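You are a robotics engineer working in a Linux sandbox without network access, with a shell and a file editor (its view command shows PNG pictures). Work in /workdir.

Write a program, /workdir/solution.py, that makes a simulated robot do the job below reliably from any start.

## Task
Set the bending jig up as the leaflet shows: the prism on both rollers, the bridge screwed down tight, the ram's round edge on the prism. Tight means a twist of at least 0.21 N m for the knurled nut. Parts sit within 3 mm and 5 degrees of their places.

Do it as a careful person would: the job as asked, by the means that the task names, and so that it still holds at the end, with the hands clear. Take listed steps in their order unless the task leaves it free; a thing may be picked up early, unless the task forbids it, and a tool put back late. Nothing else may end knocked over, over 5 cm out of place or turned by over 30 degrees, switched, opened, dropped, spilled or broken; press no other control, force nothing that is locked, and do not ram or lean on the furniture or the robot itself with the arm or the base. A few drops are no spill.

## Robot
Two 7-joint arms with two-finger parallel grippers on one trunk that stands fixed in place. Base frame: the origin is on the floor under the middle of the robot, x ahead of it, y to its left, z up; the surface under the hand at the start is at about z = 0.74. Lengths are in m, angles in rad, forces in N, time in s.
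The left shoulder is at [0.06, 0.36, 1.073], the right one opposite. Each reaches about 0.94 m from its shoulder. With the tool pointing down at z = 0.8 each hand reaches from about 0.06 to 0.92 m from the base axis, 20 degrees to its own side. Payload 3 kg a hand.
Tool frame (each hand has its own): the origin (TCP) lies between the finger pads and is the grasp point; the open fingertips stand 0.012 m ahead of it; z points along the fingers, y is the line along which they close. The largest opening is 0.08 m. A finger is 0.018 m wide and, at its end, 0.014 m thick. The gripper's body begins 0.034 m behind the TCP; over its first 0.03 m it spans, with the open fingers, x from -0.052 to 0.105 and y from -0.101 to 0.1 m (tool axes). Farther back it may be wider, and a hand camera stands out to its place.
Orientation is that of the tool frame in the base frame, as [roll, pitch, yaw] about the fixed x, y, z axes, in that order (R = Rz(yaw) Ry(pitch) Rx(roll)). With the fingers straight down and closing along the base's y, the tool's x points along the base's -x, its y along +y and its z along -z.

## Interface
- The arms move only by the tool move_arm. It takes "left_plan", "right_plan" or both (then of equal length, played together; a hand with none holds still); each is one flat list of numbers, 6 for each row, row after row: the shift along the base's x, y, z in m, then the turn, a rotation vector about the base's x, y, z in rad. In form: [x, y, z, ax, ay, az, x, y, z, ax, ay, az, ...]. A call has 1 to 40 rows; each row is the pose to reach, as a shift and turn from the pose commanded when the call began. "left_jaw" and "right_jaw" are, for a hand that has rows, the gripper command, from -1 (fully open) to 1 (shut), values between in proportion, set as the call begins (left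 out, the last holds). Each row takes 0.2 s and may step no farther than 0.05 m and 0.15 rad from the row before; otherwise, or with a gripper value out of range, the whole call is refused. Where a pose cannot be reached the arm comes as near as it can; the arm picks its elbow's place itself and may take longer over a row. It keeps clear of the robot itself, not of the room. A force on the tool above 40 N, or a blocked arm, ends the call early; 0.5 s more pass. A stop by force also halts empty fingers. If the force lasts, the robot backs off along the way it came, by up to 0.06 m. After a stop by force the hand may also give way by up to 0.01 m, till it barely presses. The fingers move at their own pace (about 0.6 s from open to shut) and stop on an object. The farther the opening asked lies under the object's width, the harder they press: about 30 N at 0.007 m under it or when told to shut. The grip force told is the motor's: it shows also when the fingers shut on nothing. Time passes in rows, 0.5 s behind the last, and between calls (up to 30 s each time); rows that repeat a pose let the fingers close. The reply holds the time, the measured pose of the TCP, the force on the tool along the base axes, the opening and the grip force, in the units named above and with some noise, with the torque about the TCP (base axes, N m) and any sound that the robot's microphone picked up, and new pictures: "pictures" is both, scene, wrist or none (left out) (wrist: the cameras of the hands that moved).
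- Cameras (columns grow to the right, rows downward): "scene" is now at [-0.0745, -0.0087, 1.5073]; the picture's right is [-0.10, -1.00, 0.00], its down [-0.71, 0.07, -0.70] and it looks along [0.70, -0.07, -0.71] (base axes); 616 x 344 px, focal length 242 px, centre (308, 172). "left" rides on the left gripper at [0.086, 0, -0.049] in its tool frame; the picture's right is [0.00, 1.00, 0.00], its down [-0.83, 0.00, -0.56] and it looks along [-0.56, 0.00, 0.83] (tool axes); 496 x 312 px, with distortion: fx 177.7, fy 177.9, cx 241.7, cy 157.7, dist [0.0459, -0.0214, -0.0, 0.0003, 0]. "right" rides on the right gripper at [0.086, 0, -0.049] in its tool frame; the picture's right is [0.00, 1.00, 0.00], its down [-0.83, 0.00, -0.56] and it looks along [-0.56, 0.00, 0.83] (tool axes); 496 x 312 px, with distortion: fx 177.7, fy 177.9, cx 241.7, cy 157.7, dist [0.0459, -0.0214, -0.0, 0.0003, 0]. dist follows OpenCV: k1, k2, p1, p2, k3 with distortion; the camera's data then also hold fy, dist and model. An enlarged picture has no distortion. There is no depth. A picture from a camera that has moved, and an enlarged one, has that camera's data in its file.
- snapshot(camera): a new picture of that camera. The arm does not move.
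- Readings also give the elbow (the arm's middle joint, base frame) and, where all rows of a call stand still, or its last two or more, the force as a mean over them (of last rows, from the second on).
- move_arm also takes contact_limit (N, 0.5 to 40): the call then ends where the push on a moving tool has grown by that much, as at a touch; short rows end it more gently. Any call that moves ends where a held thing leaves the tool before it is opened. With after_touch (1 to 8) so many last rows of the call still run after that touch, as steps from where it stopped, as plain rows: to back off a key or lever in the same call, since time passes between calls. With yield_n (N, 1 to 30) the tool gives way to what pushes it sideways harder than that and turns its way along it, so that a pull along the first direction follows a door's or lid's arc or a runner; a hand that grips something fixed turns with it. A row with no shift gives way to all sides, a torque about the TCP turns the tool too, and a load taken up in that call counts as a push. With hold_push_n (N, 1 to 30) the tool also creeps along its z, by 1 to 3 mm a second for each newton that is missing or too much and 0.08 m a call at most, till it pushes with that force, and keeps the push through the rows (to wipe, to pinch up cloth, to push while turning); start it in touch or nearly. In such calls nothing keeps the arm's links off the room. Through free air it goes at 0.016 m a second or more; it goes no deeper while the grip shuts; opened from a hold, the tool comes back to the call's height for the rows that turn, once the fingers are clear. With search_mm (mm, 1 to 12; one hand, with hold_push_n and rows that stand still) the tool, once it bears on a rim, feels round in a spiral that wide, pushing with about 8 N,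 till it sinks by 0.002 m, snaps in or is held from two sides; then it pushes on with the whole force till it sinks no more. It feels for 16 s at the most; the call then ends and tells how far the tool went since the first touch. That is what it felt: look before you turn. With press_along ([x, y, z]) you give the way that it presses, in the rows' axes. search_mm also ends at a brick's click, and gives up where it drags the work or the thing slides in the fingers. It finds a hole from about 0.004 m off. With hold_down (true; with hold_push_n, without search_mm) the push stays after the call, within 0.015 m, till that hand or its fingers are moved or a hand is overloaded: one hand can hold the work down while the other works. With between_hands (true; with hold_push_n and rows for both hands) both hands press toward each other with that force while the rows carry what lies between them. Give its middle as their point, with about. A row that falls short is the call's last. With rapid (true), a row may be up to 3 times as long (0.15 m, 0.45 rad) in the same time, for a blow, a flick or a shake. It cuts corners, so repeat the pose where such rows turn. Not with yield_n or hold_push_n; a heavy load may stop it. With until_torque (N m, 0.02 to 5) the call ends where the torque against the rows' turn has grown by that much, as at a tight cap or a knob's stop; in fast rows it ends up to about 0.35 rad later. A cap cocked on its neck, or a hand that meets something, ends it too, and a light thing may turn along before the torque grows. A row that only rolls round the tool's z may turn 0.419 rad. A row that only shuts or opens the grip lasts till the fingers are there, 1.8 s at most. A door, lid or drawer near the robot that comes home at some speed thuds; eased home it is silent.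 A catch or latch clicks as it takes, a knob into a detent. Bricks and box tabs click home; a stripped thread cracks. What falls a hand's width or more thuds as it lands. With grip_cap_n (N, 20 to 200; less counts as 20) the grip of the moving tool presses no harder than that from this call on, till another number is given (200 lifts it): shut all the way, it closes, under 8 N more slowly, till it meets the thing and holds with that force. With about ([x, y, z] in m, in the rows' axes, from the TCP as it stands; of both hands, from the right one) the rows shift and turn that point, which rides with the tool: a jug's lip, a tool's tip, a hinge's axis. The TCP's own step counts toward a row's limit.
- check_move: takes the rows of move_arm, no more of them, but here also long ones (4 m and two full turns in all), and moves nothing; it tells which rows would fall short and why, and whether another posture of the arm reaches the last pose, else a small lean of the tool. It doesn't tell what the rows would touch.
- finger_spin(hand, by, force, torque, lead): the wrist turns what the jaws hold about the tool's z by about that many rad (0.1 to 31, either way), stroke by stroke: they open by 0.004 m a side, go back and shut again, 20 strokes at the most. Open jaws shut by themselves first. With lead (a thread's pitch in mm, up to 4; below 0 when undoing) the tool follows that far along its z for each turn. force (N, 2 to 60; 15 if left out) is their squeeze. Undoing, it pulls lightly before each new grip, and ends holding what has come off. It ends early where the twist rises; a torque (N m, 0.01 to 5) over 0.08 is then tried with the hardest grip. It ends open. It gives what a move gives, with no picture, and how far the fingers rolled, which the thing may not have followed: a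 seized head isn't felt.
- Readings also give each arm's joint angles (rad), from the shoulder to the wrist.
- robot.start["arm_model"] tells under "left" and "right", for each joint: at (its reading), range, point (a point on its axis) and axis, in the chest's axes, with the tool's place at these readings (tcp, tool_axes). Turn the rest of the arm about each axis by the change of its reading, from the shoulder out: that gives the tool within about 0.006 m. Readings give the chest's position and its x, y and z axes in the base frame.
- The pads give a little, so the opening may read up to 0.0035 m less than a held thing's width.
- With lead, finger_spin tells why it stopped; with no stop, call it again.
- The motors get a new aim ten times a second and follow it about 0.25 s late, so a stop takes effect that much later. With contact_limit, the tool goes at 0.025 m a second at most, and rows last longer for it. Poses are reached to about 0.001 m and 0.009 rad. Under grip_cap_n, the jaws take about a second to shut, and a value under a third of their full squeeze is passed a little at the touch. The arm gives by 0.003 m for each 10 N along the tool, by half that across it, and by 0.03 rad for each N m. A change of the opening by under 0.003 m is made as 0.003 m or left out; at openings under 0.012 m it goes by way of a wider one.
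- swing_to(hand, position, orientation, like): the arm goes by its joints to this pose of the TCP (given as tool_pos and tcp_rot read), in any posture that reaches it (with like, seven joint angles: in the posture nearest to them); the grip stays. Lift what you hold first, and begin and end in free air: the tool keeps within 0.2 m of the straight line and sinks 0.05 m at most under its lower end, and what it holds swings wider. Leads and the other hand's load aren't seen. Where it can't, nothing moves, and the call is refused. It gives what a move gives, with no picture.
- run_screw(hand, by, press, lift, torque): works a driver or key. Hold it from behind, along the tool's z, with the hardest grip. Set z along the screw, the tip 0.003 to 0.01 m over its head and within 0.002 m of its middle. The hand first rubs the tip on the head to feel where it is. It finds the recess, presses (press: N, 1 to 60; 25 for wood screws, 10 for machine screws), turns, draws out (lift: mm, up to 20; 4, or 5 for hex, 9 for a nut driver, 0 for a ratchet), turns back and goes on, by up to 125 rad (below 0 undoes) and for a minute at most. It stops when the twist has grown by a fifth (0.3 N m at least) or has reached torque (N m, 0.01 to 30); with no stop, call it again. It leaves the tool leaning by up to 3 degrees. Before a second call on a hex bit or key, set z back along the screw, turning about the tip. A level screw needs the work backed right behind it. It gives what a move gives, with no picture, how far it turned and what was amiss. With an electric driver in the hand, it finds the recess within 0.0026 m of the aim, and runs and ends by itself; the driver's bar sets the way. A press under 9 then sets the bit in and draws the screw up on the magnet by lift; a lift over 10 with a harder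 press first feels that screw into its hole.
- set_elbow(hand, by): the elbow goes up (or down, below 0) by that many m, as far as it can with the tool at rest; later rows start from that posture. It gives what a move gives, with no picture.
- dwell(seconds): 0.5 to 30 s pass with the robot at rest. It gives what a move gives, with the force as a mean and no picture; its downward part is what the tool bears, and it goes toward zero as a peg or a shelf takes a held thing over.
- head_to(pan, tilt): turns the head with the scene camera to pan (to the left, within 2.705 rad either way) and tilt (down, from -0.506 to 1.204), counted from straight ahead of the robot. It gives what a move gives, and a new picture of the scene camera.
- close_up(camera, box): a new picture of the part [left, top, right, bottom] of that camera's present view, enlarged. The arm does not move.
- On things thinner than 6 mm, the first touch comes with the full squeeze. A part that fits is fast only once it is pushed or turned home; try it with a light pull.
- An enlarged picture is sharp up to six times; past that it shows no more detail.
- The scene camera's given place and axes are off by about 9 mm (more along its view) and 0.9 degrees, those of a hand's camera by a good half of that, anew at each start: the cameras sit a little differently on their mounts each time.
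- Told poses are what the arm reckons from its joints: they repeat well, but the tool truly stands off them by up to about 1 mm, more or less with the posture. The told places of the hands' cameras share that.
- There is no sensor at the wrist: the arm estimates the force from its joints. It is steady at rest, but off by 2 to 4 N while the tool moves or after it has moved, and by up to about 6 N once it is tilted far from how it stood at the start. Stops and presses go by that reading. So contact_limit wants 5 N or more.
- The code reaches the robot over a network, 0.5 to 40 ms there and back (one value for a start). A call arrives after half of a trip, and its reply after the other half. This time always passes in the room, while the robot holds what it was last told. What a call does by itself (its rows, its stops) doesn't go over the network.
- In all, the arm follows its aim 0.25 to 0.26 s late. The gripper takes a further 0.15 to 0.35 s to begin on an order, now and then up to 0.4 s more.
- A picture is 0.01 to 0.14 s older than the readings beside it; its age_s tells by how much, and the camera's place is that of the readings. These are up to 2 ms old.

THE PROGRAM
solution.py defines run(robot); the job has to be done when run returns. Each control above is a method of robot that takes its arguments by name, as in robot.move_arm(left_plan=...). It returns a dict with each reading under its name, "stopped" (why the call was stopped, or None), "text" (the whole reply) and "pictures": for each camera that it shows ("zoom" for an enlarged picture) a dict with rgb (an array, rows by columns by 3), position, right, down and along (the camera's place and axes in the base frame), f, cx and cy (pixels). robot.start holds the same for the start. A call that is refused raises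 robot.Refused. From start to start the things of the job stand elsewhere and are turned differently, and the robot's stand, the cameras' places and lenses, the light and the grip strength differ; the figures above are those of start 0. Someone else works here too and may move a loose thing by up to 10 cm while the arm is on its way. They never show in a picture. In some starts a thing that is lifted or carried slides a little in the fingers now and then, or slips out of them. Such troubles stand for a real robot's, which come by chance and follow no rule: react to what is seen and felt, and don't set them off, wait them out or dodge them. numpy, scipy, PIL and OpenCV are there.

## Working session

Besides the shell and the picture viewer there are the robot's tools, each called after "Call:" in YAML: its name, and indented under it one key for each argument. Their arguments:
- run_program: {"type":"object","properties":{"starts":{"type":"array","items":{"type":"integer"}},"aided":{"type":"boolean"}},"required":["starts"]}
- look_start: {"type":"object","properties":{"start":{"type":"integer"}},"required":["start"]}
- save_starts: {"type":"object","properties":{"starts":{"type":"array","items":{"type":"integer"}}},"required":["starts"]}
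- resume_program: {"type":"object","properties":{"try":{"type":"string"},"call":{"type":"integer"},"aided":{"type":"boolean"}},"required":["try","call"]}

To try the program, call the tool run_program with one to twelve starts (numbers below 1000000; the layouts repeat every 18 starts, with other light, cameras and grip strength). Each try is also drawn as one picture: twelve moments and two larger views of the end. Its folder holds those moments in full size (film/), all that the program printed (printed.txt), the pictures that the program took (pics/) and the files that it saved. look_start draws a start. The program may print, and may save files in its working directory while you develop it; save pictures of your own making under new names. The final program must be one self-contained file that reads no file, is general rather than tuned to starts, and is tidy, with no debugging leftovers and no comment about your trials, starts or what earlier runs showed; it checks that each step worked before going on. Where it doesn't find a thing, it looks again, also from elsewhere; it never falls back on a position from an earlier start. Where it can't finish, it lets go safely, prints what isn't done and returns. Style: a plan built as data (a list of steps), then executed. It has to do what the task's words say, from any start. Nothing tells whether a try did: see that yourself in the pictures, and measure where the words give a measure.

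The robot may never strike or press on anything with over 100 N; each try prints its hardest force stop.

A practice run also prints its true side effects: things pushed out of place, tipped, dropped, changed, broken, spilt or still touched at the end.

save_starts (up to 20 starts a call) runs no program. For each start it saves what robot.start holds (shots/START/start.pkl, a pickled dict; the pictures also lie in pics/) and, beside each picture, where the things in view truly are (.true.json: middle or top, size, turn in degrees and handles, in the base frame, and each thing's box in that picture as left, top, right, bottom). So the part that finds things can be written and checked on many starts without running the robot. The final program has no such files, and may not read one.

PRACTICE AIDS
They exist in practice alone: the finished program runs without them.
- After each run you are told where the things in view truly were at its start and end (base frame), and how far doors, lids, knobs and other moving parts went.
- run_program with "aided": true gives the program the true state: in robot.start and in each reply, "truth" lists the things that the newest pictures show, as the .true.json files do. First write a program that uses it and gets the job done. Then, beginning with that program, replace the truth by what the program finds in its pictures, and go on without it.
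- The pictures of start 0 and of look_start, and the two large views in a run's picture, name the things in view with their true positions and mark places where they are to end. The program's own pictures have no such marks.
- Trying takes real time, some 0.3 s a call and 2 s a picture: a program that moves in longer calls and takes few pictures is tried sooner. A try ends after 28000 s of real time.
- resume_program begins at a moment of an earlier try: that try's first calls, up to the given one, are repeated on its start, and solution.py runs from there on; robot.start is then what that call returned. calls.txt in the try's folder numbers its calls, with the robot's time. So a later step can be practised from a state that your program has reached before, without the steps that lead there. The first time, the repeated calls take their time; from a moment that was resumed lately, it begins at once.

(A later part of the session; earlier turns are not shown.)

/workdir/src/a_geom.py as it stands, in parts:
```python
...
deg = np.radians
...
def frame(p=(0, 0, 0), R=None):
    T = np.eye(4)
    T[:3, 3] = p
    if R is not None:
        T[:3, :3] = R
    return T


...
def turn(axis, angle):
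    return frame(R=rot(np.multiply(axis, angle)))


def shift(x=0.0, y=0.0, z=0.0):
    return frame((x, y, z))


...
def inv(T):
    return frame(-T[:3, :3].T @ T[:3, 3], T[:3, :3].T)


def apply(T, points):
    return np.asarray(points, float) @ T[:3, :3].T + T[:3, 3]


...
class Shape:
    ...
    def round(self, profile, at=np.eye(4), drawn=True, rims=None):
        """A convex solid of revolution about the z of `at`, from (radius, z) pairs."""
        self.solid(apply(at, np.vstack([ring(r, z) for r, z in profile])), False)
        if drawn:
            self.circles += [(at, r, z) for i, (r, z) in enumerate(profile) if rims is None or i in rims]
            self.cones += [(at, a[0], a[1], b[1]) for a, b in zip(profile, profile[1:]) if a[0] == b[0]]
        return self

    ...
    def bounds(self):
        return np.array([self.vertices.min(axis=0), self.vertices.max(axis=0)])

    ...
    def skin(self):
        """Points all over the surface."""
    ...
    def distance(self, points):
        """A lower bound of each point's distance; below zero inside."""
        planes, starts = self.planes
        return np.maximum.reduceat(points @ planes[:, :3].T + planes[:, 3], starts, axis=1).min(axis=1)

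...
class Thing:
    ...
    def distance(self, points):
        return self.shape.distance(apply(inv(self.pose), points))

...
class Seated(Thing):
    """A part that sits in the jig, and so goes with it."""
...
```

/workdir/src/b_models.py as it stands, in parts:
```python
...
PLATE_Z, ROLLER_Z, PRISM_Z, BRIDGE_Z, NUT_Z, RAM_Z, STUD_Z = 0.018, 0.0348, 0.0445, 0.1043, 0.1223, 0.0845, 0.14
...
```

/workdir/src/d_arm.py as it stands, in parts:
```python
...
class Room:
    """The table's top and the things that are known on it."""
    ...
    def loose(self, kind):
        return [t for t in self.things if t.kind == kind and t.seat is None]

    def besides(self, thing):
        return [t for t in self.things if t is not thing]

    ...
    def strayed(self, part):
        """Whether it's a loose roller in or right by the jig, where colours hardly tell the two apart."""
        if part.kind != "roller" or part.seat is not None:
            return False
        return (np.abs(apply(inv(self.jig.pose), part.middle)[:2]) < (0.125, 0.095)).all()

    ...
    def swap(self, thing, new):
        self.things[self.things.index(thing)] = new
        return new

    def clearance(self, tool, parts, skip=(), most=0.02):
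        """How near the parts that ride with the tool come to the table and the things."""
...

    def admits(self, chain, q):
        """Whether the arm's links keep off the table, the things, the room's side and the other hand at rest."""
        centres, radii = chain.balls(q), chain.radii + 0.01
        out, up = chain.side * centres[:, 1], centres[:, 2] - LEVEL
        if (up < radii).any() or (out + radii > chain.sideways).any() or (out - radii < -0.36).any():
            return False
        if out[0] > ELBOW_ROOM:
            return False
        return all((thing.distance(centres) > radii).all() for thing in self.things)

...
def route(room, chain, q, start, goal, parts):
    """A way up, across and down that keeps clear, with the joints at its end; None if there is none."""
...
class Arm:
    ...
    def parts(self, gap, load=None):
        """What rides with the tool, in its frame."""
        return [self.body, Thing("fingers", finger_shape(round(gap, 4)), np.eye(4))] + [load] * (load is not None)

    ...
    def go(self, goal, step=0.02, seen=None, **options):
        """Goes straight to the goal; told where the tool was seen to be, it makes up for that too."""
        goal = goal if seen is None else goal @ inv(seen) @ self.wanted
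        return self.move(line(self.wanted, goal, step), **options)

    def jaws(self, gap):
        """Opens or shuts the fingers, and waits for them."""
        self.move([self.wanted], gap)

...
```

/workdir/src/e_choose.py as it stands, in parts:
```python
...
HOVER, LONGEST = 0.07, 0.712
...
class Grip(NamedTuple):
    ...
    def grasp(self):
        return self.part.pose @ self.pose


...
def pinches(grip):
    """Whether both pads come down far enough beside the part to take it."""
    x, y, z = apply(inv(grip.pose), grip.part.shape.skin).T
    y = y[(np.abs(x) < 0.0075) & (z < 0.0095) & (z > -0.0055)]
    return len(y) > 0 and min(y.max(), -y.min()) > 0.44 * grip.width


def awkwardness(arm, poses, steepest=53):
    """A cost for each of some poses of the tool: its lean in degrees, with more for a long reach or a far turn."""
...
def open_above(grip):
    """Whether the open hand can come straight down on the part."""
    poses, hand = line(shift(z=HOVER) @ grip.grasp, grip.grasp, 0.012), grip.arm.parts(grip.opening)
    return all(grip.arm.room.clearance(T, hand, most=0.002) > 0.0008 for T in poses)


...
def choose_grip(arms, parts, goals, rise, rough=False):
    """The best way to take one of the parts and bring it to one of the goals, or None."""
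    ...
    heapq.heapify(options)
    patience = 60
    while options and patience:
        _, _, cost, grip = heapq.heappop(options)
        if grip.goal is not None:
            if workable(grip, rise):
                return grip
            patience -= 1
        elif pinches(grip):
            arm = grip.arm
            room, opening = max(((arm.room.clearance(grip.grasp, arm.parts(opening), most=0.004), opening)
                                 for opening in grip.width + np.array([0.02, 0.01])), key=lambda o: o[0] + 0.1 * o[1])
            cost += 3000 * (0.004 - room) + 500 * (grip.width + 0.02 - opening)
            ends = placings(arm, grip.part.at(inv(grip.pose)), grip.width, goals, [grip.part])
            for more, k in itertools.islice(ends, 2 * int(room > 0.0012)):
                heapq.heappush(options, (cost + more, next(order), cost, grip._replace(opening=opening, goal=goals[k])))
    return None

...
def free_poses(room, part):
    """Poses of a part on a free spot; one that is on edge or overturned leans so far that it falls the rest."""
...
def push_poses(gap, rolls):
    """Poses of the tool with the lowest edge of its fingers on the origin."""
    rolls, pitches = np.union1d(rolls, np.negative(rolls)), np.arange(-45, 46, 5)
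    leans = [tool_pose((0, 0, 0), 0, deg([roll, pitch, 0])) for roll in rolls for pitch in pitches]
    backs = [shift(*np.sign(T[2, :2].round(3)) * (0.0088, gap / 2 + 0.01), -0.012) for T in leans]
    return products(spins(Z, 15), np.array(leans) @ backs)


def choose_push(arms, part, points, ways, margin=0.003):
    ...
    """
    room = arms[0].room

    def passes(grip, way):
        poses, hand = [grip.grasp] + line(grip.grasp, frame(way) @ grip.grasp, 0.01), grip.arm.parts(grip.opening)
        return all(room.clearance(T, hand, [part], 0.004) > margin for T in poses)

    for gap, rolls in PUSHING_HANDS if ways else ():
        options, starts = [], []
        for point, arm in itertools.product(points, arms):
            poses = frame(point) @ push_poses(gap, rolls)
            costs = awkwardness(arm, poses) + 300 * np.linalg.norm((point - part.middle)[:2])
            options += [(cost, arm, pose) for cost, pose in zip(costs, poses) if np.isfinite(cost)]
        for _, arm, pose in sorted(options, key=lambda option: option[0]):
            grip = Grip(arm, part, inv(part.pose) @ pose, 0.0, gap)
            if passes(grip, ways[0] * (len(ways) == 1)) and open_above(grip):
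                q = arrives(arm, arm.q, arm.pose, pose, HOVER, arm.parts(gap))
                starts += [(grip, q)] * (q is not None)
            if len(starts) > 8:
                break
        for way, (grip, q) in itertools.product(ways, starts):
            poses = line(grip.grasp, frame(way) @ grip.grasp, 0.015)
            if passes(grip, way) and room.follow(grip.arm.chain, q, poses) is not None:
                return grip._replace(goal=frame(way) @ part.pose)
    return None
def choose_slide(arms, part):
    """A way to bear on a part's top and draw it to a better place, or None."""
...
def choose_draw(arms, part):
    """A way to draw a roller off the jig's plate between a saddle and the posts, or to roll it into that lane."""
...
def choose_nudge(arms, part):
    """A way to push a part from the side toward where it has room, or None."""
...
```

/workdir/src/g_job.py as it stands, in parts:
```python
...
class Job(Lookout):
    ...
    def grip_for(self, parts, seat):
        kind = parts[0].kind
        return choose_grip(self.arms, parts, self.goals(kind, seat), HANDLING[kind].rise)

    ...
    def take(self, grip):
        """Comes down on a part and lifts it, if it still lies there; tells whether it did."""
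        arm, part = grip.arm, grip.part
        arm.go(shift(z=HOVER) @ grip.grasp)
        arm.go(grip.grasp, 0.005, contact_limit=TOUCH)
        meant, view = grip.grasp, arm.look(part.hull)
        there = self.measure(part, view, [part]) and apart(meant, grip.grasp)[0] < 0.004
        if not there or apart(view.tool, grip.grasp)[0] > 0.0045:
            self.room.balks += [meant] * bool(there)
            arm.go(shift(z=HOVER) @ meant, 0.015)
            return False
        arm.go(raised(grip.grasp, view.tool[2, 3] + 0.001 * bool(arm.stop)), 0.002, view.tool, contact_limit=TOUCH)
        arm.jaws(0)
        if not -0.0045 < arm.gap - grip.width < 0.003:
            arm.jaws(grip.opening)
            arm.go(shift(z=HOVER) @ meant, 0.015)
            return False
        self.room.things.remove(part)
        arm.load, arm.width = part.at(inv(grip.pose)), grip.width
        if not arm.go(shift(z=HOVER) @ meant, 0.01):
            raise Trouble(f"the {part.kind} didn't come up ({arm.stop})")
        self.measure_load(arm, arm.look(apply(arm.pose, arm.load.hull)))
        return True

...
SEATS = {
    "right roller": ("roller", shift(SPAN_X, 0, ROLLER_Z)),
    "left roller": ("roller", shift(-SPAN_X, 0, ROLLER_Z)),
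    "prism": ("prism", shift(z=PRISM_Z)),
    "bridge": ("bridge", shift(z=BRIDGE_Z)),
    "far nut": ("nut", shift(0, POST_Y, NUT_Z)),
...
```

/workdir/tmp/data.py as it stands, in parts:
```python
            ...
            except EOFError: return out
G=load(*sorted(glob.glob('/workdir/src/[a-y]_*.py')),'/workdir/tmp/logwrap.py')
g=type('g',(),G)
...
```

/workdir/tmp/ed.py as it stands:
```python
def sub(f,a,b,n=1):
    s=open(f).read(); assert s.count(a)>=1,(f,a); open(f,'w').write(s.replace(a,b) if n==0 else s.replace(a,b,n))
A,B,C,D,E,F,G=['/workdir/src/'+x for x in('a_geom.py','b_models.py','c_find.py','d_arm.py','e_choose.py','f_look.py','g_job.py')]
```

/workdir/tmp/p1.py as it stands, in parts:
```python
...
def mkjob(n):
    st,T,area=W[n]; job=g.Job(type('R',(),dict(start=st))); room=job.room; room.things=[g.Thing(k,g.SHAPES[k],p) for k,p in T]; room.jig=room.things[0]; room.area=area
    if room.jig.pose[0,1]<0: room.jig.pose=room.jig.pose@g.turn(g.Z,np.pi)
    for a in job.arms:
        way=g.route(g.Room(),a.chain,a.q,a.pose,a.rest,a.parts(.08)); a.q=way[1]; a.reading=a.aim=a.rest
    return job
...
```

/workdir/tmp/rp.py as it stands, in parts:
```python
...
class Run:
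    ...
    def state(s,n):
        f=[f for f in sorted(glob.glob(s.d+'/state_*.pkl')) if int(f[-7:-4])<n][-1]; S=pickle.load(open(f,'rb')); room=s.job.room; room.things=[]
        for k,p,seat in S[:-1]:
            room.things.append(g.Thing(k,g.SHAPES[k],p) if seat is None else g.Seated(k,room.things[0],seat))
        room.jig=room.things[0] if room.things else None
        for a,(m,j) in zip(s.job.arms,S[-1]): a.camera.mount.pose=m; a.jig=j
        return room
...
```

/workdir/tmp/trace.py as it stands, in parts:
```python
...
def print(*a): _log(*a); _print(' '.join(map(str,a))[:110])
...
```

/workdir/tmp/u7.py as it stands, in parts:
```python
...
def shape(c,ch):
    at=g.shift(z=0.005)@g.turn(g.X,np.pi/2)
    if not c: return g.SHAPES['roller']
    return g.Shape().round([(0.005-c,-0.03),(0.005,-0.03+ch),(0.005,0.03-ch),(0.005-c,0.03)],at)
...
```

```bash
cd /workdir; f(){ grep -v "^      [a-z]" runs/055_start$1/trace.txt | grep -v "measure_\|aim \|misfit\|choose_grip NONE\|hover True\|survey\|recover\|measure True\|choose_push NONE\|study\|push >\|check_jig" | sed 's/choose_//; s/ tilt 90//; s/  */ /g' | cut -c1-130; }; f 17 | sed -n '7,75p'; grep -c "choose_push NONE" runs/055_start17/trace.txt;  grep "choose_push NONE" runs/055_start17/trace.txt | awk '{print $1}' | uniq -c | tr '\n' ';'
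```

```text
 41 84 grip left [578.0, 253.9, 769.3] yaw -1 lean 0 > [608.7, -59.3, 788.3] yaw 0 lean 0 op 30 
 51 98 take True gap 8.4 
 [53 t=102] HEARD thud
 [54 t=0] STOP hack: the held thing left the tool
 54 103 move False HACK roller at [-28. -8. 150.]
lay the right roller in its saddle: the left arm stopped on its way (hack drop)
 70 140 stray_roller roller [615.5, 5.2, 763.0] yaw -24 tilt 1 err [0.5, 0.2, -0.0] local [-15. 7. 23.] 
 70 140 ===== lay the right roller in its saddle
 70 140 push left [623.3, 35.6, 786.2] yaw -15 lean 4 by [0. 0.01 0. ] 
 [77 t=186] STOP stopped in row 21 (left hand): the force on the tool changed by as much as was asked; the 
 77 186 move False {'contact_limit': 8.0} rows 21 at [624.8, 35.8, 783.7] yaw -15 lean 4 short 9.1 mm 0.00 F [-0.5 -3.8 1.1] T [ 0
 78 187 move True {'hold_push_n': 12, 'press_along': [0, 0, -1], 'contact_limit': 20} rows 2 at [622.3, 42.0, 782.5] yaw -15 lean 
 79 189 move False {} rows 8 at [623.5, 46.3, 847.9] yaw -15 lean 5 short 6.4 mm 0.01 F [-2.6 -0.3 -1.1] T [-0.06 -0.51 0.03] q [ 
 87 204 stray_roller roller [615.6, 6.9, 762.8] yaw -25 tilt 0 err [0.6, -0.1, -0.2] local [-17. 7. 23.] 
 87 204 push done 
 87 204 push right [618.3, -56.3, 786.1] yaw 15 lean 4 by [-0. -0.01 0. ] 
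 [93 t=245] STOP stopped in row 21 (right hand): the force on the tool changed by as much as was asked; the
 93 245 move False {'contact_limit': 8.0} rows 21 at [618.0, -56.6, 783.6] yaw 14 lean 4 short 9.4 mm 0.00 F [-0.2 -0.1 -0.1] T [-
 94 246 move True {'hold_push_n': 12, 'press_along': [0, 0, -1], 'contact_limit': 20} rows 3 at [619.0, -64.0, 782.4] yaw 15 lean 
 95 248 move False {} rows 8 at [617.3, -67.1, 845.7] yaw 14 lean 6 short 7.6 mm 0.03 F [-0.3 0.3 1.1] T [-0.06 0.07 -0.22] q [-0.
 102 257 stray_roller roller [615.8, -4.0, 762.9] yaw -24 tilt 0 err [0.8, -0.0, -0.1] local [-6. 7. 23.] 
 102 257 push done 
 102 257 push right [623.5, -56.3, 786.3] yaw 15 lean 4 by [-0. -0.01 0. ] 
 [108 t=297] STOP stopped in row 21 (right hand): the force on the tool changed by as much as was asked; the
 108 297 move False {'contact_limit': 8.0} rows 21 at [622.8, -56.3, 783.3] yaw 14 lean 3 short 8.8 mm 0.01 F [-0.2 0.1 -0.1] T [-
 109 298 move True {'hold_push_n': 12, 'press_along': [0, 0, -1], 'contact_limit': 20} rows 3 at [625.1, -63.8, 782.3] yaw 14 lean
 110 300 move False {} rows 8 at [622.8, -67.2, 845.4] yaw 14 lean 5 short 8.0 mm 0.03 F [-0.1 -0.2 0.3] T [-0.03 0.02 -0.08] q [-
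 117 309 stray_roller roller [614.8, -15.0, 763.0] yaw -25 tilt 0 err [0.8, 0.0, 0.0] local [ 5. 6. 23.] 
 117 309 push done 
 117 309 push left [614.8, -9.0, 783.0] yaw -150 lean 0 by [-0. -0.01 0. ] 
 121 346 relax [-0.346 -0.431 -0.023 2.655 -0.014 0.918 -0.356] wanted [-0.36 -0.43 -0.01 2.65 -0.01 0.92 -0.37] 
 [127 t=360] STOP stopped in row 21 (left hand): the force on the tool changed by as much as was asked; the 
 127 360 move False {'contact_limit': 8.0} rows 21 at [617.2, -11.0, 779.5] yaw -150 lean 0 short 8.5 mm 0.01 F [-1. -3.3 1.6] T [
 128 361 move True {'hold_push_n': 12, 'press_along': [0, 0, -1], 'contact_limit': 20} rows 2 at [616.7, -17.3, 779.4] yaw -150 le
 129 363 move False {} rows 8 at [614.7, -18.9, 843.6] yaw -150 lean 0 short 6.3 mm 0.01 F [-0.3 -2.2 1.2] T [ 0.18 -0.12 -0.06] q
 137 380 stray_roller roller [613.8, -21.4, 762.9] yaw -24 tilt 1 err [0.8, 0.6, -0.1] local [11. 7. 23.] 
 137 380 push done 
 137 380 push right [631.4, -51.8, 786.6] yaw 15 lean 4 by [-0. -0.01 0. ] 
 [143 t=421] STOP stopped in row 21 (right hand): the force on the tool changed by as much as was asked; the
 143 421 move False {'contact_limit': 8.0} rows 21 at [631.6, -51.6, 783.6] yaw 14 lean 4 short 9.1 mm 0.00 F [-0.3 1.1 1.5] T [ 0
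 144 422 move True {'hold_push_n': 12, 'press_along': [0, 0, -1], 'contact_limit': 20} rows 3 at [631.9, -58.5, 782.5] yaw 14 lean
 145 424 move False {} rows 8 at [630.8, -63.5, 847.4] yaw 14 lean 5 short 7.2 mm 0.03 F [-0.6 0.6 -0.2] T [-0.15 -0.1 -0.2 ] q [ 
 152 433 stray_roller roller [614.7, -26.4, 762.8] yaw -24 tilt 1 err [0.7, 0.6, -0.2] local [16. 7. 23.] 
 152 433 push done 
 152 433 push left [637.2, 36.8, 786.6] yaw -15 lean 4 by [0. 0.01 0. ] 
 [159 t=478] STOP stopped in row 21 (left hand): the force on the tool changed by as much as was asked; the 
 159 478 move False {'contact_limit': 8.0} rows 21 at [637.5, 36.9, 783.6] yaw -16 lean 4 short 8.6 mm 0.01 F [-0.2 -1. 2. ] T [-0
 160 480 move True {'hold_push_n': 12, 'press_along': [0, 0, -1], 'contact_limit': 20} rows 3 at [639.2, 44.2, 782.6] yaw -16 lean
 161 482 move False {} rows 7 at [638.1, 46.9, 847.3] yaw -16 lean 5 short 6.0 mm 0.02 F [-1.8 -1.5 -1. ] T [ 0.11 -0.2 -0.01] q [
 169 497 stray_roller roller [618.9, -20.4, 763.0] yaw -25 tilt 0 err [-0.1, -0.4, 0.0] local [10. 11. 23.] 
 169 497 push done 
 169 497 push left [628.7, -12.9, 785.0] yaw -150 lean 15 by [0. 0.01 0. ] 
 [176 t=545] STOP stopped in row 21 (left hand): the force on the tool changed by as much as was asked; the 
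 176 545 move False {'contact_limit': 8.0} rows 21 at [629.6, -12.7, 781.3] yaw -149 lean 15 short 8.5 mm 0.01 F [-1.9 -2. -0.2] T
 177 546 move True {'hold_push_n': 12, 'press_along': [0, 0, -1], 'contact_limit': 20} rows 2 at [629.6, -6.7, 781.5] yaw -149 lea
 178 548 move False {} rows 8 at [628.8, -2.5, 844.2] yaw -149 lean 15 short 8.5 mm 0.01 F [-1.3 -0.7 0.4] T [ 0.11 -0.02 -0.04] q
 186 565 stray_roller roller [620.0, -9.6, 762.7] yaw -24 tilt 1 err [1.0, 0.4, -0.3] local [-1. 13. 23.] 
 186 565 push done 
 186 565 push left [624.6, -12.9, 784.5] yaw -150 lean 15 by [0. 0.01 0. ] 
 189 599 relax [ 0.478 0.271 0.023 2.012 -0.01 0.855 -0.721] wanted [ 0.48 0.27 0.02 2.02 -0.01 0.85 -0.73] 
 [197 t=618] STOP stopped in row 21 (left hand): the force on the tool changed by as much as was asked; the 
 197 618 move False {'contact_limit': 8.0} rows 21 at [624.7, -13.3, 782.5] yaw -150 lean 15 short 9.7 mm 0.01 F [0.8 0.3 0.8] T [
 198 619 move True {'hold_push_n': 12, 'press_along': [0, 0, -1], 'contact_limit': 20} rows 3 at [624.3, -6.4, 782.6] yaw -150 lea
 199 621 move False {} rows 8 at [624.4, -2.4, 846.6] yaw -150 lean 15 short 7.2 mm 0.02 F [-0.1 -1.2 -2.1] T [ 0.11 -0.09 -0.1 ] 
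 207 638 stray_roller roller [619.5, -10.2, 762.9] yaw -25 tilt 0 err [0.5, -0.2, -0.1] local [ 0. 12. 23.] 
 207 638 push done 
 207 638 nudge False (cpu 73)
 207 638 push right [624.2, -6.9, 784.8] yaw 150 lean 15 by [-0. -0.01 0. ] 
 [213 t=679] STOP stopped in row 20 (right hand): the force on the tool changed by as much as was asked; the
218
     10 70;     10 87;     10 102;     10 117;     10 137;     10 152;     10 169;     10 186;     14 207;     10 222;     10 225;     10 240;     10 255;     10 270;     10 336;     10 356;     10 373;     10 390;     10 411;     10 428;     14 445;
```

```bash
cd /workdir; f(){ grep -v "^      [a-z]" runs/055_start$1/trace.txt | grep  "stray\|push [lr]\|choose_grip [lr]\|take \|^lay\|nudge\|HACK\|40 N\|inspect" | sed 's/choose_//; s/ tilt 90//; s/  */ /g; s/stray_roller roller \[[^]]*\]/S/; s/err \[[^]]*\]//; s/\(push [a-z]*\) \[[^]]*\]/\1/; s/\(grip [a-z]*\) \[[^]]*\]\([^>]*\)>.*op/\1\2 op/; s/^ [0-9]* [0-9]* //' | cut -c1-70 | uniq -c | sed 's/^ *1 //; s/^ *//' | tr '\n' '|'; echo; echo; }; f 17 | cut -c800-3300; f 33 | cut -c1-3800
```

```text
.] |push left yaw -150 lean 15 by [0. 0.01 0. ] |S yaw -25 tilt 0  local [ 0. 12. 23.] |nudge False (cpu 73)|push right yaw 150 lean 15 by [-0. -0.01 0. ] |S yaw -24 tilt 1  local [-1. 13. 23.] |push right yaw 150 lean 15 by [-0. 0.01 0. ] |push right yaw 15 lean 4 by [-0. 0.01 0. ] |S yaw -24 tilt 0  local [-10. 14. 23.] |push right yaw 15 lean 4 by [-0. -0.01 0. ] |S yaw -24 tilt 0  local [ 3. 15. 23.] |push right yaw 15 lean 4 by [-0. -0.01 0. ] |S yaw -25 tilt 0  local [13. 15. 23.] |push right yaw 0 lean 16 by [-0. -0.01 0. ] |[277 t=929] STOP stopped in row 3 (right hand): the force on the tool|S yaw -25 tilt 1  local [15. 17. 23.] |lay the right roller in its saddle: the roller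 can't be taken where it|S yaw -25 tilt 1  local [16. 17. 23.] |push left yaw -90 lean 30 by [-0.101 0.009 0. ] (cpu 20)|[310 t=1023] STOP stopped in row 5 (left hand): the force on the tool|S yaw -29 tilt 0  local [15. 4. 23.] |push left yaw -90 lean 30 by [-0.088 0.008 0. ] (cpu 17)|S yaw -23 tilt 0  local [ 8. -23. 23.] |push left yaw 15 lean 6 by [0. 0.01 0. ] |S yaw -23 tilt 1  local [ 9. -23. 23.] |push left yaw 15 lean 6 by [0. 0.01 0. ] |[363 t=1219] STOP stopped in row 19 (left hand): the force on the too|S yaw -24 tilt 0  local [ 7. -23. 23.] |push left yaw 15 lean 6 by [0. 0.01 0. ] |S yaw -23 tilt 0  local [ 7. -23. 23.] |push left yaw 15 lean 6 by [0. 0.01 0. ] |S yaw -23 tilt 0  local [ 7. -23. 23.] |push left yaw 15 lean 6 by [0. 0.01 0. ] |S yaw -23 tilt 0  local [ 7. -23. 23.] |push left yaw 15 lean 6 by [0. 0.01 0. ] |S yaw -23 tilt 0  local [ 8. -24. 23.] |nudge False (cpu 54)|push right yaw -0 lean 16 by [0. 0.01 0. ] |S yaw -23 tilt 1  local [ -1. -23. 23.] |push left yaw 30 lean 45 by [-0.063 -0.001 0. ] |S yaw -19 tilt 0  local [ 0. -31. 23.] |push left yaw 30 lean 40 by [-0.056 0. 0. ] |S yaw -29 tilt 0  local [ 3. -33. 23.] |push left yaw 30 lean 35 by [-0.051 0. 0. ] |S yaw -38 tilt 0  local [ 12. -32. 23.] |push right yaw 45 lean 30 by [-0.049 0.003 0. ] |S yaw -40 tilt 1  local [ 15. -41. 23.] |push right yaw 45 lean 35 by [-0.039 0.006 0. ] |S yaw -71 tilt 23  tilt 65 local [ 21. -78. 17.] |lay the right roller in its saddle: the roller can't be taken where it|S yaw -72 tilt 23  tilt 65 local [ 21. -78. 17.] |grip right yaw 17 lean 30  op 30 |take True gap 8.4 |inspect True |grip left yaw -0 lean 0  op 30 |take True gap 8.4 |move False HACK roller at [-88. -8. 100.]|lay the left roller in its saddle: the left arm stopped on its way (ha|S yaw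 84 tilt

grip left yaw 14 lean 0  op 30 |take True gap 8.6 |move False HACK roller at [ 50. -0. 150.]|lay the right roller in its saddle: the left arm stopped on its way (h|S yaw -90 tilt 0  local [34. -2. 23.] |grip right yaw 90 lean 0  op 80 rough |take False gap 80.1 |grip right yaw 90 lean 0  op 80 rough |take False gap 80.1 |grip right yaw 90 lean 0  op 80 rough |take False gap 80.1 |grip right yaw 89 lean 0  op 80 rough |take False gap 80.1 |grip right yaw 89 lean 0  op 80 rough |take False gap 80.1 |grip right yaw 89 lean 0  op 80 rough |take False gap 80.1 |grip right yaw 89 lean 0  op 80 rough |take False gap 80.1 |grip right yaw 89 lean 0  op 80 rough |take False gap 80.1 |nudge False (cpu 43)|grip right yaw 89 lean 0  op 80 rough |take False gap 80.1 |grip right yaw 89 lean 0  op 80 rough |take False gap 80.1 |grip right yaw 89 lean 0  op 80 rough |take False gap 80.1 |grip right yaw 89 lean 0  op 80 rough |take False gap 80.1 |grip right yaw 89 lean 0  op 80 rough |take False gap 80.1 |grip right yaw 89 lean 0  op 80 rough |take False gap 80.1 |lay the right roller in its saddle: the roller can't be taken where it|S yaw -90 tilt 0  local [34. -3. 23.] |grip right yaw 90 lean 0  op 80 rough |take False gap 80.1 |grip right yaw 90 lean 0  op 80 rough |take False gap 80.1 |grip right yaw 89 lean 0  op 80 rough |take False gap 80.1 |grip right yaw 91 lean 1  op 80 rough |take False gap 80.1 |grip right yaw 91 lean 1  op 80 rough |take False gap 80.1 |grip right yaw 91 lean 1  op 80 rough |take False gap 80.1 |grip right yaw 92 lean 2  op 80 rough |take False gap 80.1 |grip right yaw 92 lean 2  op 80 rough |take False gap 80.1 |nudge False (cpu 52)|grip right yaw 92 lean 2  op 80 rough |[300 t=575] STOP stopped in row 15 (right hand): the force on the too|take False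 gap 80.1 |grip right yaw 92 lean 2  op 80 rough |take False gap 80.1 |grip right yaw 92 lean 2  op 80 rough |take False gap 80.1 |grip right yaw 92 lean 2  op 80 rough |take False gap 80.1 |grip right yaw 92 lean 2  op 80 rough |take False gap 80.1 |grip right yaw 92 lean 1  op 80 rough |take False gap 80.1 |lay the right roller in its saddle: the roller can't be taken where it|S yaw -91 tilt 0  local [34. -2. 23.] |grip right yaw 89 lean 0  op 80 rough |take False gap 80.1 |grip right yaw 90 lean 0  op 80 rough |take False gap 80.1 |grip right yaw 90 lean 0  op 80 rough |take False gap 80.1 |grip right yaw 90 lean 0  op 80 rough |take False gap 80.1 |grip right yaw 90 lean 0  op 80 rough |take False gap 80.1 |grip right yaw 90 lean 0  op 80 rough |take False gap 80.1 |grip right yaw 90 lean 1  op 80 rough |take False gap 80.1 |grip right yaw 91 lean 1  op 80 rough |take False gap 80.1 |nudge False (cpu 50)|grip right yaw 92 lean 1  op 80 rough |take False gap 80.1 |grip right yaw 91 lean 1  op 80 rough |take False gap 80.1 |grip right yaw 91 lean 1  op 80 rough |take False gap 80.1 |grip right yaw 92 lean 1  op 80 rough |take False gap 80.1 |grip right yaw 92 lean 2  op 80 rough |take False gap 80.1 |grip right yaw 92 lean 2  op 80 rough |take False gap 80.1 |lay the right roller in its saddle: the roller can't be taken where it|S yaw -90 tilt 0  local [34. -2. 23.] |grip right yaw 90 lean 0  op 80 rough |take False gap 80.1 |grip right yaw 91 lean 0  op 80 rough |take False gap 80.1 |grip right yaw 90 lean 0  op 80 rough |take False gap 80.1 |grip right yaw 90 lean 0  op 80 rough |take False gap 80.1 |grip right yaw 90 lean 0  op 80 rough |take False gap 80.1 |grip right yaw 90 lean 0  op 80 rough |take False gap 80.1 |grip right yaw 90 lean 0  op 80 rough |take False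 gap 80.1 |grip right yaw 90 lean 1  op 80 rough |take False gap 80.1 |nudge False (cpu 48)|grip right yaw 90 lean 1  op 80 rough |take False gap 80.1 |grip right yaw 90 lean 0  op 80 rough |take False gap
```

```bash
cd /workdir/tmp; cat p1.py | head -50; ls ../runs/055_start17/state*; grep -n "STOP" ../runs/055_start17/trace.txt ../runs/055_start33/trace.txt | grep -v "as much as\|hack" | cut -c1-220
```

```text
from data import *
import time
W=pickle.load(open('/workdir/tmp/worlds.pkl','rb'))
def mkjob(n):
    st,T,area=W[n]; job=g.Job(type('R',(),dict(start=st))); room=job.room; room.things=[g.Thing(k,g.SHAPES[k],p) for k,p in T]; room.jig=room.things[0]; room.area=area
    if room.jig.pose[0,1]<0: room.jig.pose=room.jig.pose@g.turn(g.Z,np.pi)
    for a in job.arms:
        way=g.route(g.Room(),a.chain,a.q,a.pose,a.rest,a.parts(.08)); a.q=way[1]; a.reading=a.aim=a.rest
    return job
def world(n): j=mkjob(n); return j.room,j.arms
def desc(T):
    y,l=g.yaw_and_lean(T); return '%.0f/%.0f'%(np.degrees(y),np.degrees(np.linalg.norm(l)))
def dry(job,full):
    room,arms=job.room,job.arms; out=[]
    def bring_out(p):
        c=g.choose_grip(arms,[p],g.free_poses(room,p),0.05,True) or g.choose_slide(arms,p)
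        if c: out.append('%s %s %s %s>%s %s'%('RELAY' if c.width else 'SLIDE',p.kind,c.arm.hand[0],desc(c.grasp),desc(c.goal@c.pose),np.round((c.pose if c.width else c.goal-p.pose)[:3,3]*1000))); p.pose=c.goal
        else: out.append('STUCK %s %s'%(p.kind,np.round(p.middle,3)))
        return bool(c)
    job.bring_out=bring_out; job.make_room(list(g.SEATS.values())); out.append('::')
    for kind,seat in g.SEATS.values():
        for _ in range(3):
            c=job.grip_for(room.loose(kind),seat)
            if c or not bring_out(room.loose(kind)[0]): break
        p=c.part if c else room.loose(kind)[0]
        if full or not c: out.append(kind[:3]+(' %s %s>%s'%(c.arm.hand[0],desc(c.grasp),desc(c.goal@c.pose)) if c else ' NONE'))
        room.swap(p,g.Seated(kind,room.jig,seat))
    return ' | '.join(out)
if __name__=='__main__':
  for n in [int(a) for a in sys.argv[1:]] or range(18):
    t0=time.time(); print(n,dry(mkjob(n),len(sys.argv)>1),'%.0fs'%(time.time()-t0),flush=True)
../runs/055_start17/state_000.pkl
../runs/055_start17/state_041.pkl
../runs/055_start17/state_070.pkl
../runs/055_start17/state_302.pkl
../runs/055_start17/state_558.pkl
../runs/055_start17/state_581.pkl
../runs/055_start17/state_610.pkl
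../runs/055_start17/state_652.pkl
../runs/055_start17/trace.txt:385:   [277 t=929] STOP stopped in row 3 (right hand): the force on the tool passed its limit at 40 N (the reading
../runs/055_start17/trace.txt:416:   [310 t=1023] STOP stopped in row 5 (left hand): the force on the tool passed its limit at 40 N (the readings
../runs/055_start17/trace.txt:479:   [363 t=1219] STOP stopped in row 19 (left hand): the force on the tool passed its limit at 40 N (the reading
../runs/055_start33/trace.txt:211:   [300 t=575] STOP stopped in row 15 (right hand): the force on the tool passed its limit at 40 N (the readin
```

```bash
cd /workdir; sed -n '385,387p;416,417p;477,481p' runs/055_start17/trace.txt | cut -c1-260; sed -n '208,213p' runs/055_start33/trace.txt | cut -c1-260; cd tmp; cat > k1.py <<'EOF'
from rp import *
import time,cProfile,pstats
r=Run('055_start17'); room=r.state(71); job=r.job
for a in job.arms:
    way=g.route(g.Room(),a.chain,a.q,a.pose,a.rest,a.parts(.08)); a.q=way[1]; a.reading=a.aim=a.rest
p=[t for t in room.loose('roller') if room.strayed(t)][0]
if __name__=='__main__':
    pr=cProfile.Profile(); pr.enable(); t0=time.time()
    c=g.choose_draw(job.arms,p); pr.disable(); print(c and (c.arm.hand,np.round(c.grasp[:3,3],4)),time.time()-t0)
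    pstats.Stats(pr).sort_stats('cumtime').print_stats(8)
EOF
echo
```

```text
   [277 t=929] STOP stopped in row 3 (right hand): the force on the tool passed its limit at 40 N (the reading
 277  929  move False {'hold_push_n': 12, 'press_along': [0, 0, -1], 'contact_limit': 20} rows 3 at [634.0, -57.5, 784.4] yaw -0 lean 15 short 8.0 mm 0.02 F [1.6 0.1 0.1] T [-0.02 -0.01 -0.27] q [ 0.55  0.69 -0.07  1.94 -0.39  0.33  0.86] 
 279  931  measure_jig [0.74] d [-0.0, -0.3, 1.2, 0.0, 0.0, 0.1] err [-0.0, 0.4, 1.2] tilt 0 tool [634.0, -57.4, 854.1] yaw -0 lean 16 
   [310 t=1023] STOP stopped in row 5 (left hand): the force on the tool passed its limit at 40 N (the readings
 310 1023  move False {'hold_push_n': 12, 'press_along': [0, 0, -1], 'contact_limit': 20} rows 21 at [560.6, -42.1, 798.3] yaw -91 lean 28 short 89.9 mm 0.03 F [ 0.8 -2.5  0.2] T [0.17 0.17 0.03] q [ 0.73  0.96 -0.06  1.26  0.    1.41 -0.9 ] 
 360 1213 hover True 
 360 1213 push > 
   [363 t=1219] STOP stopped in row 19 (left hand): the force on the tool passed its limit at 40 N (the reading
 363 1219  move False {'contact_limit': 8.0} rows 21 at [585.1, 35.8, 791.8] yaw 14 lean 6 short 16.9 mm 0.01 F [-1.1 -1.1 -1.3] T [ 0.1  -0.31  0.08] q [ 0.51  0.63  0.05  1.95 -0.26  0.56  1.02] 
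 364 1220  move False {'hold_push_n': 12, 'press_along': [0, 0, -1], 'contact_limit': 20} rows 2 at [584.5, 45.3, 783.4] yaw 14 lean 6 short 8.4 mm 0.01 F [-0.7 -2.6  4. ] T [ 0.   -0.21  0.05] q [ 0.5   0.64  0.05  1.96 -0.26  0.53  1.01] 
 295  538 choose_grip right [706.2, -46.0, 774.0] yaw 92 lean 2 > [420.0, -40.0, 755.5] yaw 45 lean 0 op 80 rough 
 298  570  measure True [1.0, 1.0, 1.0] roller [705.9, -46.1, 763.7] yaw -88 tilt 2 err [0.9, -2.1, 0.7] tilt 90 
 298  570 hover True 
   [300 t=575] STOP stopped in row 15 (right hand): the force on the tool passed its limit at 40 N (the readin
 300  575  move False {'contact_limit': 8.0} rows 15 at [705.4, -46.0, 777.5] yaw 92 lean 1 short 3.4 mm 0.01 F [-0.1 -2.1  1. ] T [ 0.09 -0.22 -0.11] q [ 0.01  1.04  0.58  1.39 -0.63  0.92 -0.85] 
 301  575  measure True [1.0, 1.0, 0.99] roller [705.9, -46.1, 763.7] yaw -88 tilt 2 err [0.9, -2.1, 0.7] tilt 90 
```

```bash
cd /workdir/tmp; cat > e62.py <<'EOF'
from ed import *
sub(D,'''    def admits(self, chain, q):''','''    def unblocked(self, poses, parts, skip, way, margin):
        """The numbers of those of many poses of the tool from which a quick, rough test lets it move some way."""
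        points = np.vstack([apply(thing.pose, thing.shape.skin[::5]) for thing in self.besides(skip)])
        points = points[np.linalg.norm(points - skip.middle, axis=1) < 0.22]
        points, free = points - np.linspace(0, 1, 7)[np.arange(len(points)) % 7, None] * way, np.arange(len(poses))
        for k, part in itertools.product(range(30), parts):
            local = (points[k::30] - poses[free, None, :3, 3]) @ poses[free, :3, :3]
            near = ((local > part.shape.bounds[0] - margin) & (local < part.shape.bounds[1] + margin)).all(axis=2)
            near[near] = part.shape.distance(local[near]) < margin
            free = free[~near.any(axis=1)]
        return free

    def admits(self, chain, q):''')
sub(E,'''        options, starts = [], []
        for point, arm in itertools.product(points, arms):
            poses = frame(point) @ push_poses(gap, rolls)
            costs = awkwardness(arm, poses) + 300 * np.linalg.norm((point - part.middle)[:2])
            options += [(cost, arm, pose) for cost, pose in zip(costs, poses) if np.isfinite(cost)]
        for _, arm, pose in sorted(options, key=lambda option: option[0]):
            grip = Grip(arm, part, inv(part.pose) @ pose, 0.0, gap)
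            if passes(grip, ways[0] * (len(ways) == 1)) and open_above(grip):
''','''        options, starts, sure = [], [], ways[0] * (len(ways) == 1)
        for point, arm in itertools.product(points, arms):
            poses = frame(point) @ push_poses(gap, rolls)
            poses = poses[np.isfinite(awkwardness(arm, poses))]
            poses = poses[room.unblocked(poses, arm.parts(gap), part, sure, margin)]
            costs = awkwardness(arm, poses) + 300 * np.linalg.norm((point - part.middle)[:2])
            options += [(cost, arm, pose) for cost, pose in zip(costs, poses)]
        for _, arm, pose in sorted(options, key=lambda option: option[0])[:150]:
            grip = Grip(arm, part, inv(part.pose) @ pose, 0.0, gap)
            if passes(grip, sure) and open_above(grip):
''')
sub(E,'''        elif pinches(grip):
''','''        elif pinches(grip) and grip.arm.room.clearance(grip.grasp, grip.arm.parts(grip.width)[1:], [grip.part]) > 0:
''')
sub(G,'''            arm.jaws(grip.opening)
            arm.go(shift(z=HOVER) @ meant, 0.015)
''','''            self.room.balks.append(meant)
            arm.jaws(grip.opening)
            arm.go(shift(z=HOVER) @ meant, 0.015)
''')
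EOF
cp -r ../src src055; python3 e62.py; export OMP_NUM_THREADS=1; timeout 300 python3 k1.py | cut -c1-150 | grep -v '^$' & (timeout 500 python3 p1.py 2 5 6 12 16 | cut -c1-600); wait
```

```text
('left', array([0.6233, 0.0356, 0.7862])) 5.7665627002716064
         2484162 function calls (2483761 primitive calls) in 5.767 seconds
   Ordered by: cumulative time
   List reduced from 222 to 8 due to restriction <8>
   ncalls  tottime  percall  cumtime  percall filename:lineno(function)
        1    0.000    0.000    5.767    5.767 /workdir/src/e_choose.py:244(choose_draw)
       11    0.017    0.002    5.766    0.524 /workdir/src/e_choose.py:197(choose_push)
      810    0.004    0.000    3.449    0.004 /workdir/src/e_choose.py:204(passes)
 1121/883    0.001    0.000    3.185    0.004 {built-in method builtins.all}
     2750    0.746    0.000    3.119    0.001 /workdir/src/d_arm.py:126(clearance)
     3287    0.002    0.000    2.991    0.001 /workdir/src/e_choose.py:206(<genexpr>)
       84    0.813    0.010    1.805    0.021 /workdir/src/d_arm.py:145(unblocked)
   240617    1.399    0.000    1.399    0.000 {method 'reduce' of 'numpy.ufunc' objects}
2 :: | rol l -15/0>0/0 | rol l -15/0>0/0 | pri r 50/0>90/0 | bri r 25/0>0/0 | nut r 30/0>30/0 | nut l 75/48>-30/5 | ram r 23/0>-90/85 4s
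5 SLIDE bridge r 15/25>15/25 [-45. -78.   0.] | :: | rol l -7/5>0/11 | rol l -7/0>-0/0 | pri r 96/0>90/0 | bri r 98/0>-0/0 | nut l -15/10>-30/10 | nut l 30/5>-30/5 | ram r 143/0>-90/85 5s
6 :: | rol r 1/10>-0/0 | rol l 0/10>-0/10 | pri r 103/0>90/0 | bri r -48/0>-0/0 | nut r 30/0>15/0 | nut l 3/12>-30/50 | ram r -53/5>-90/90 3s
12 SLIDE ram r 30/35>30/35 [-113. -113.    0.] | :: | rol l -8/0>-0/0 | rol l -8/0>-0/0 | pri r -63/0>90/0 | bri r -32/0>-0/0 | nut l -0/0>-30/0 | nut l 35/11>-30/0 | ram r -97/0>-90/85 4s
16 :: | rol l -22/0>0/0 | rol l -22/0>0/0 | pri l 18/0>-90/0 | bri l -70/0>0/0 | nut l 30/0>-30/0 | nut l -15/15>-30/15 | ram r 82/0>-90/85 3s
```

```bash
cd /workdir/tmp; sed -i "s#sorted(glob.glob('/workdir/src/\[a-y\]_\*.py'))#sorted(glob.glob(os.environ.get('SRC','/workdir/src')+'/[a-y]_*.py'))#" data.py; export OMP_NUM_THREADS=1; (timeout 280 python3 p1.py $(seq 0 17) > o0.txt) & (SRC=/workdir/tmp/src055 timeout 280 python3 p1.py $(seq 0 17) > o1.txt); wait; diff <(sed 's/ [0-9]*s$//' o0.txt) <(sed 's/ [0-9]*s$//' o1.txt) | cut -c1-300; wc -l o0.txt o1.txt
```

```text
  18 o0.txt
  18 o1.txt
  36 total
```

```bash
cd /workdir/tmp; cat > k2.py <<'EOF'
from p1 import *
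globals().update({k:v for k,v in G.items() if not k.startswith('__') and k not in('run','print','pickle','time')})
P=[(34,-2,0),(-33,3,0),(30,0,0),(-23,2,0),(15,1,0),(-3,-9,0),(12,-12,25),(-76,4,25),(-91,6,0),(3,11,40),(-15,7,66),(-1,-30,80)]
for n in map(int,sys.argv[1:]):
    for seated in (0,1):
        out=[]
        for x,y,a in P:
            job=mkjob(n); room,arms=job.room,job.arms; rs=room.loose('roller'); p=rs[0]
            if seated: room.swap(rs[1],Seated('roller',room.jig,SEATS['right roller'][1]))
            p.pose=room.jig.pose@shift(x/1000,y/1000,PLATE_Z)@turn(Z,deg(a)); t0=time.time()
            seat=SEATS['left roller' if seated else 'right roller'][1]
            for name,f in (('direct',lambda:job.grip_for([p],seat)),('relay',lambda:choose_grip(arms,[p],free_poses(room,p),0.05,True)),('draw',lambda:choose_draw(arms,p)),('slide',lambda:choose_slide(arms,p)),('nudge',lambda:choose_nudge(arms,p)),('NONE',lambda:1)):
                c=f()
                if c: break
            if name=='draw': name+='%.0f'%(1000*np.linalg.norm((c.goal-p.pose)[:3,3]))
            if name=='relay': name+='%.0f@%.0f'%(c.width*1000,1000*apply(inv(room.jig.pose),c.grasp[:3,3])[0])
            out.append('%d,%d %s %.0fs'%(x,a,name,time.time()-t0))
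        print(n,seated,' | '.join(out),flush=True)
EOF
export OMP_NUM_THREADS=1; (timeout 280 python3 k2.py 5 > o0.txt) & (timeout 280 python3 k2.py 13 > o1.txt); wait; cat o0.txt o1.txt
```

```text
5 0 34,0 relay60@29 3s | -33,0 relay60@-29 2s | 30,0 relay60@26 3s | -23,0 relay60@-25 2s | 15,0 relay60@23 3s | -3,0 draw11 6s | 12,25 draw61 6s | -76,25 draw11 6s | -91,0 relay60@-91 2s | 3,40 draw10 7s | -15,66 draw11 8s | -1,80 draw61 6s
5 1 34,0 relay60@29 3s | -33,0 relay60@-29 2s | 30,0 relay60@26 3s | -23,0 relay60@-25 2s | 15,0 relay60@23 3s | -3,0 draw11 6s | 12,25 draw61 6s | -76,25 draw11 5s | -91,0 relay60@-91 2s | 3,40 draw10 7s | -15,66 draw11 7s | -1,80 draw61 6s
13 0 34,0 relay60@29 4s | -33,0 relay60@-28 4s | 30,0 relay60@26 4s | -23,0 relay60@-25 4s | 15,0 relay60@23 4s | -3,0 draw11 10s | 12,25 draw36 11s | -76,25 draw11 10s | -91,0 relay60@-91 4s | 3,40 draw11 11s | -15,66 draw11 12s | -1,80 draw36 10s
13 1 34,0 relay60@29 4s | -33,0 relay60@-28 4s | 30,0 relay60@26 4s | -23,0 relay60@-25 4s | 15,0 relay60@23 4s | -3,0 draw11 9s | 12,25 draw61 9s | -76,25 draw11 10s | -91,0 relay60@-91 4s | 3,40 draw11 11s | -15,66 draw11 12s | -1,80 draw36 11s
```

```bash
cd /workdir; ls; wc -l src/*; cat build.sh dev.sh; ls tmp | head -100
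```

```text
base_dev.py
build.sh
dev.py
dev.sh
exp.sh
mont.py
pics
runs
shots
solution.py
src
start0
tmp
   482 src/a_geom.py
   178 src/b_models.py
   266 src/c_find.py
   327 src/d_arm.py
   287 src/e_choose.py
   297 src/f_look.py
   369 src/g_job.py
  2206 total
cd /workdir; cat src/[a-y]_*.py > solution.py; python3 -c "import solution"
cd /workdir; cat src/[a-y]_*.py tmp/logwrap.py tmp/trace.py $1 > solution.py; python3 -c "import solution"
a.out
c1.py
c1.txt
c2.py
c2.txt
c_bak.py
cal.pkl
col.pkl
cov.py
d1.out
d1.py
d2.py
d3.py
d4.py
d5.py
d6.py
d7.py
data.py
df.py
drops.py
e.py
e1.py
e2.py
e3.py
e4.py
e5.py
e60.py
e61.py
e62.py
ed.py
exp_base.py
fing.py
fing2.py
h5.py
hack1.py
hack10.py
hack10r.py
hack2.py
hack3.py
hack4.py
hack5.py
hack6.py
hack7.py
hack8.py
hack9.py
ims.pkl
j0.py
j1.py
j1a.txt
j1b.txt
j2.py
j3.py
j4.py
j5.py
j6.py
j7.py
j8.py
j9.py
jigfit.py
k1.py
k2.py
kin.py
kin2.py
kin3.py
lay.py
logwrap.py
m.png
m0.pkl
m2.png
mc.py
mounts.pkl
mr0.pkl
ny.py
o0.txt
o1.txt
o2.txt
odd.sh
odd2.py
p1.py
p1_a1.txt
p1_a2.txt
p1_b1.txt
p1_b2.txt
p2.py
p2a.txt
p2b.txt
p3.py
p3a.txt
p3b.txt
parts.py
pv.py
q1.py
r.sh
rod.py
rod2.py
rp.py
rs.py
s1.py
s2.py
setup.pkl
```

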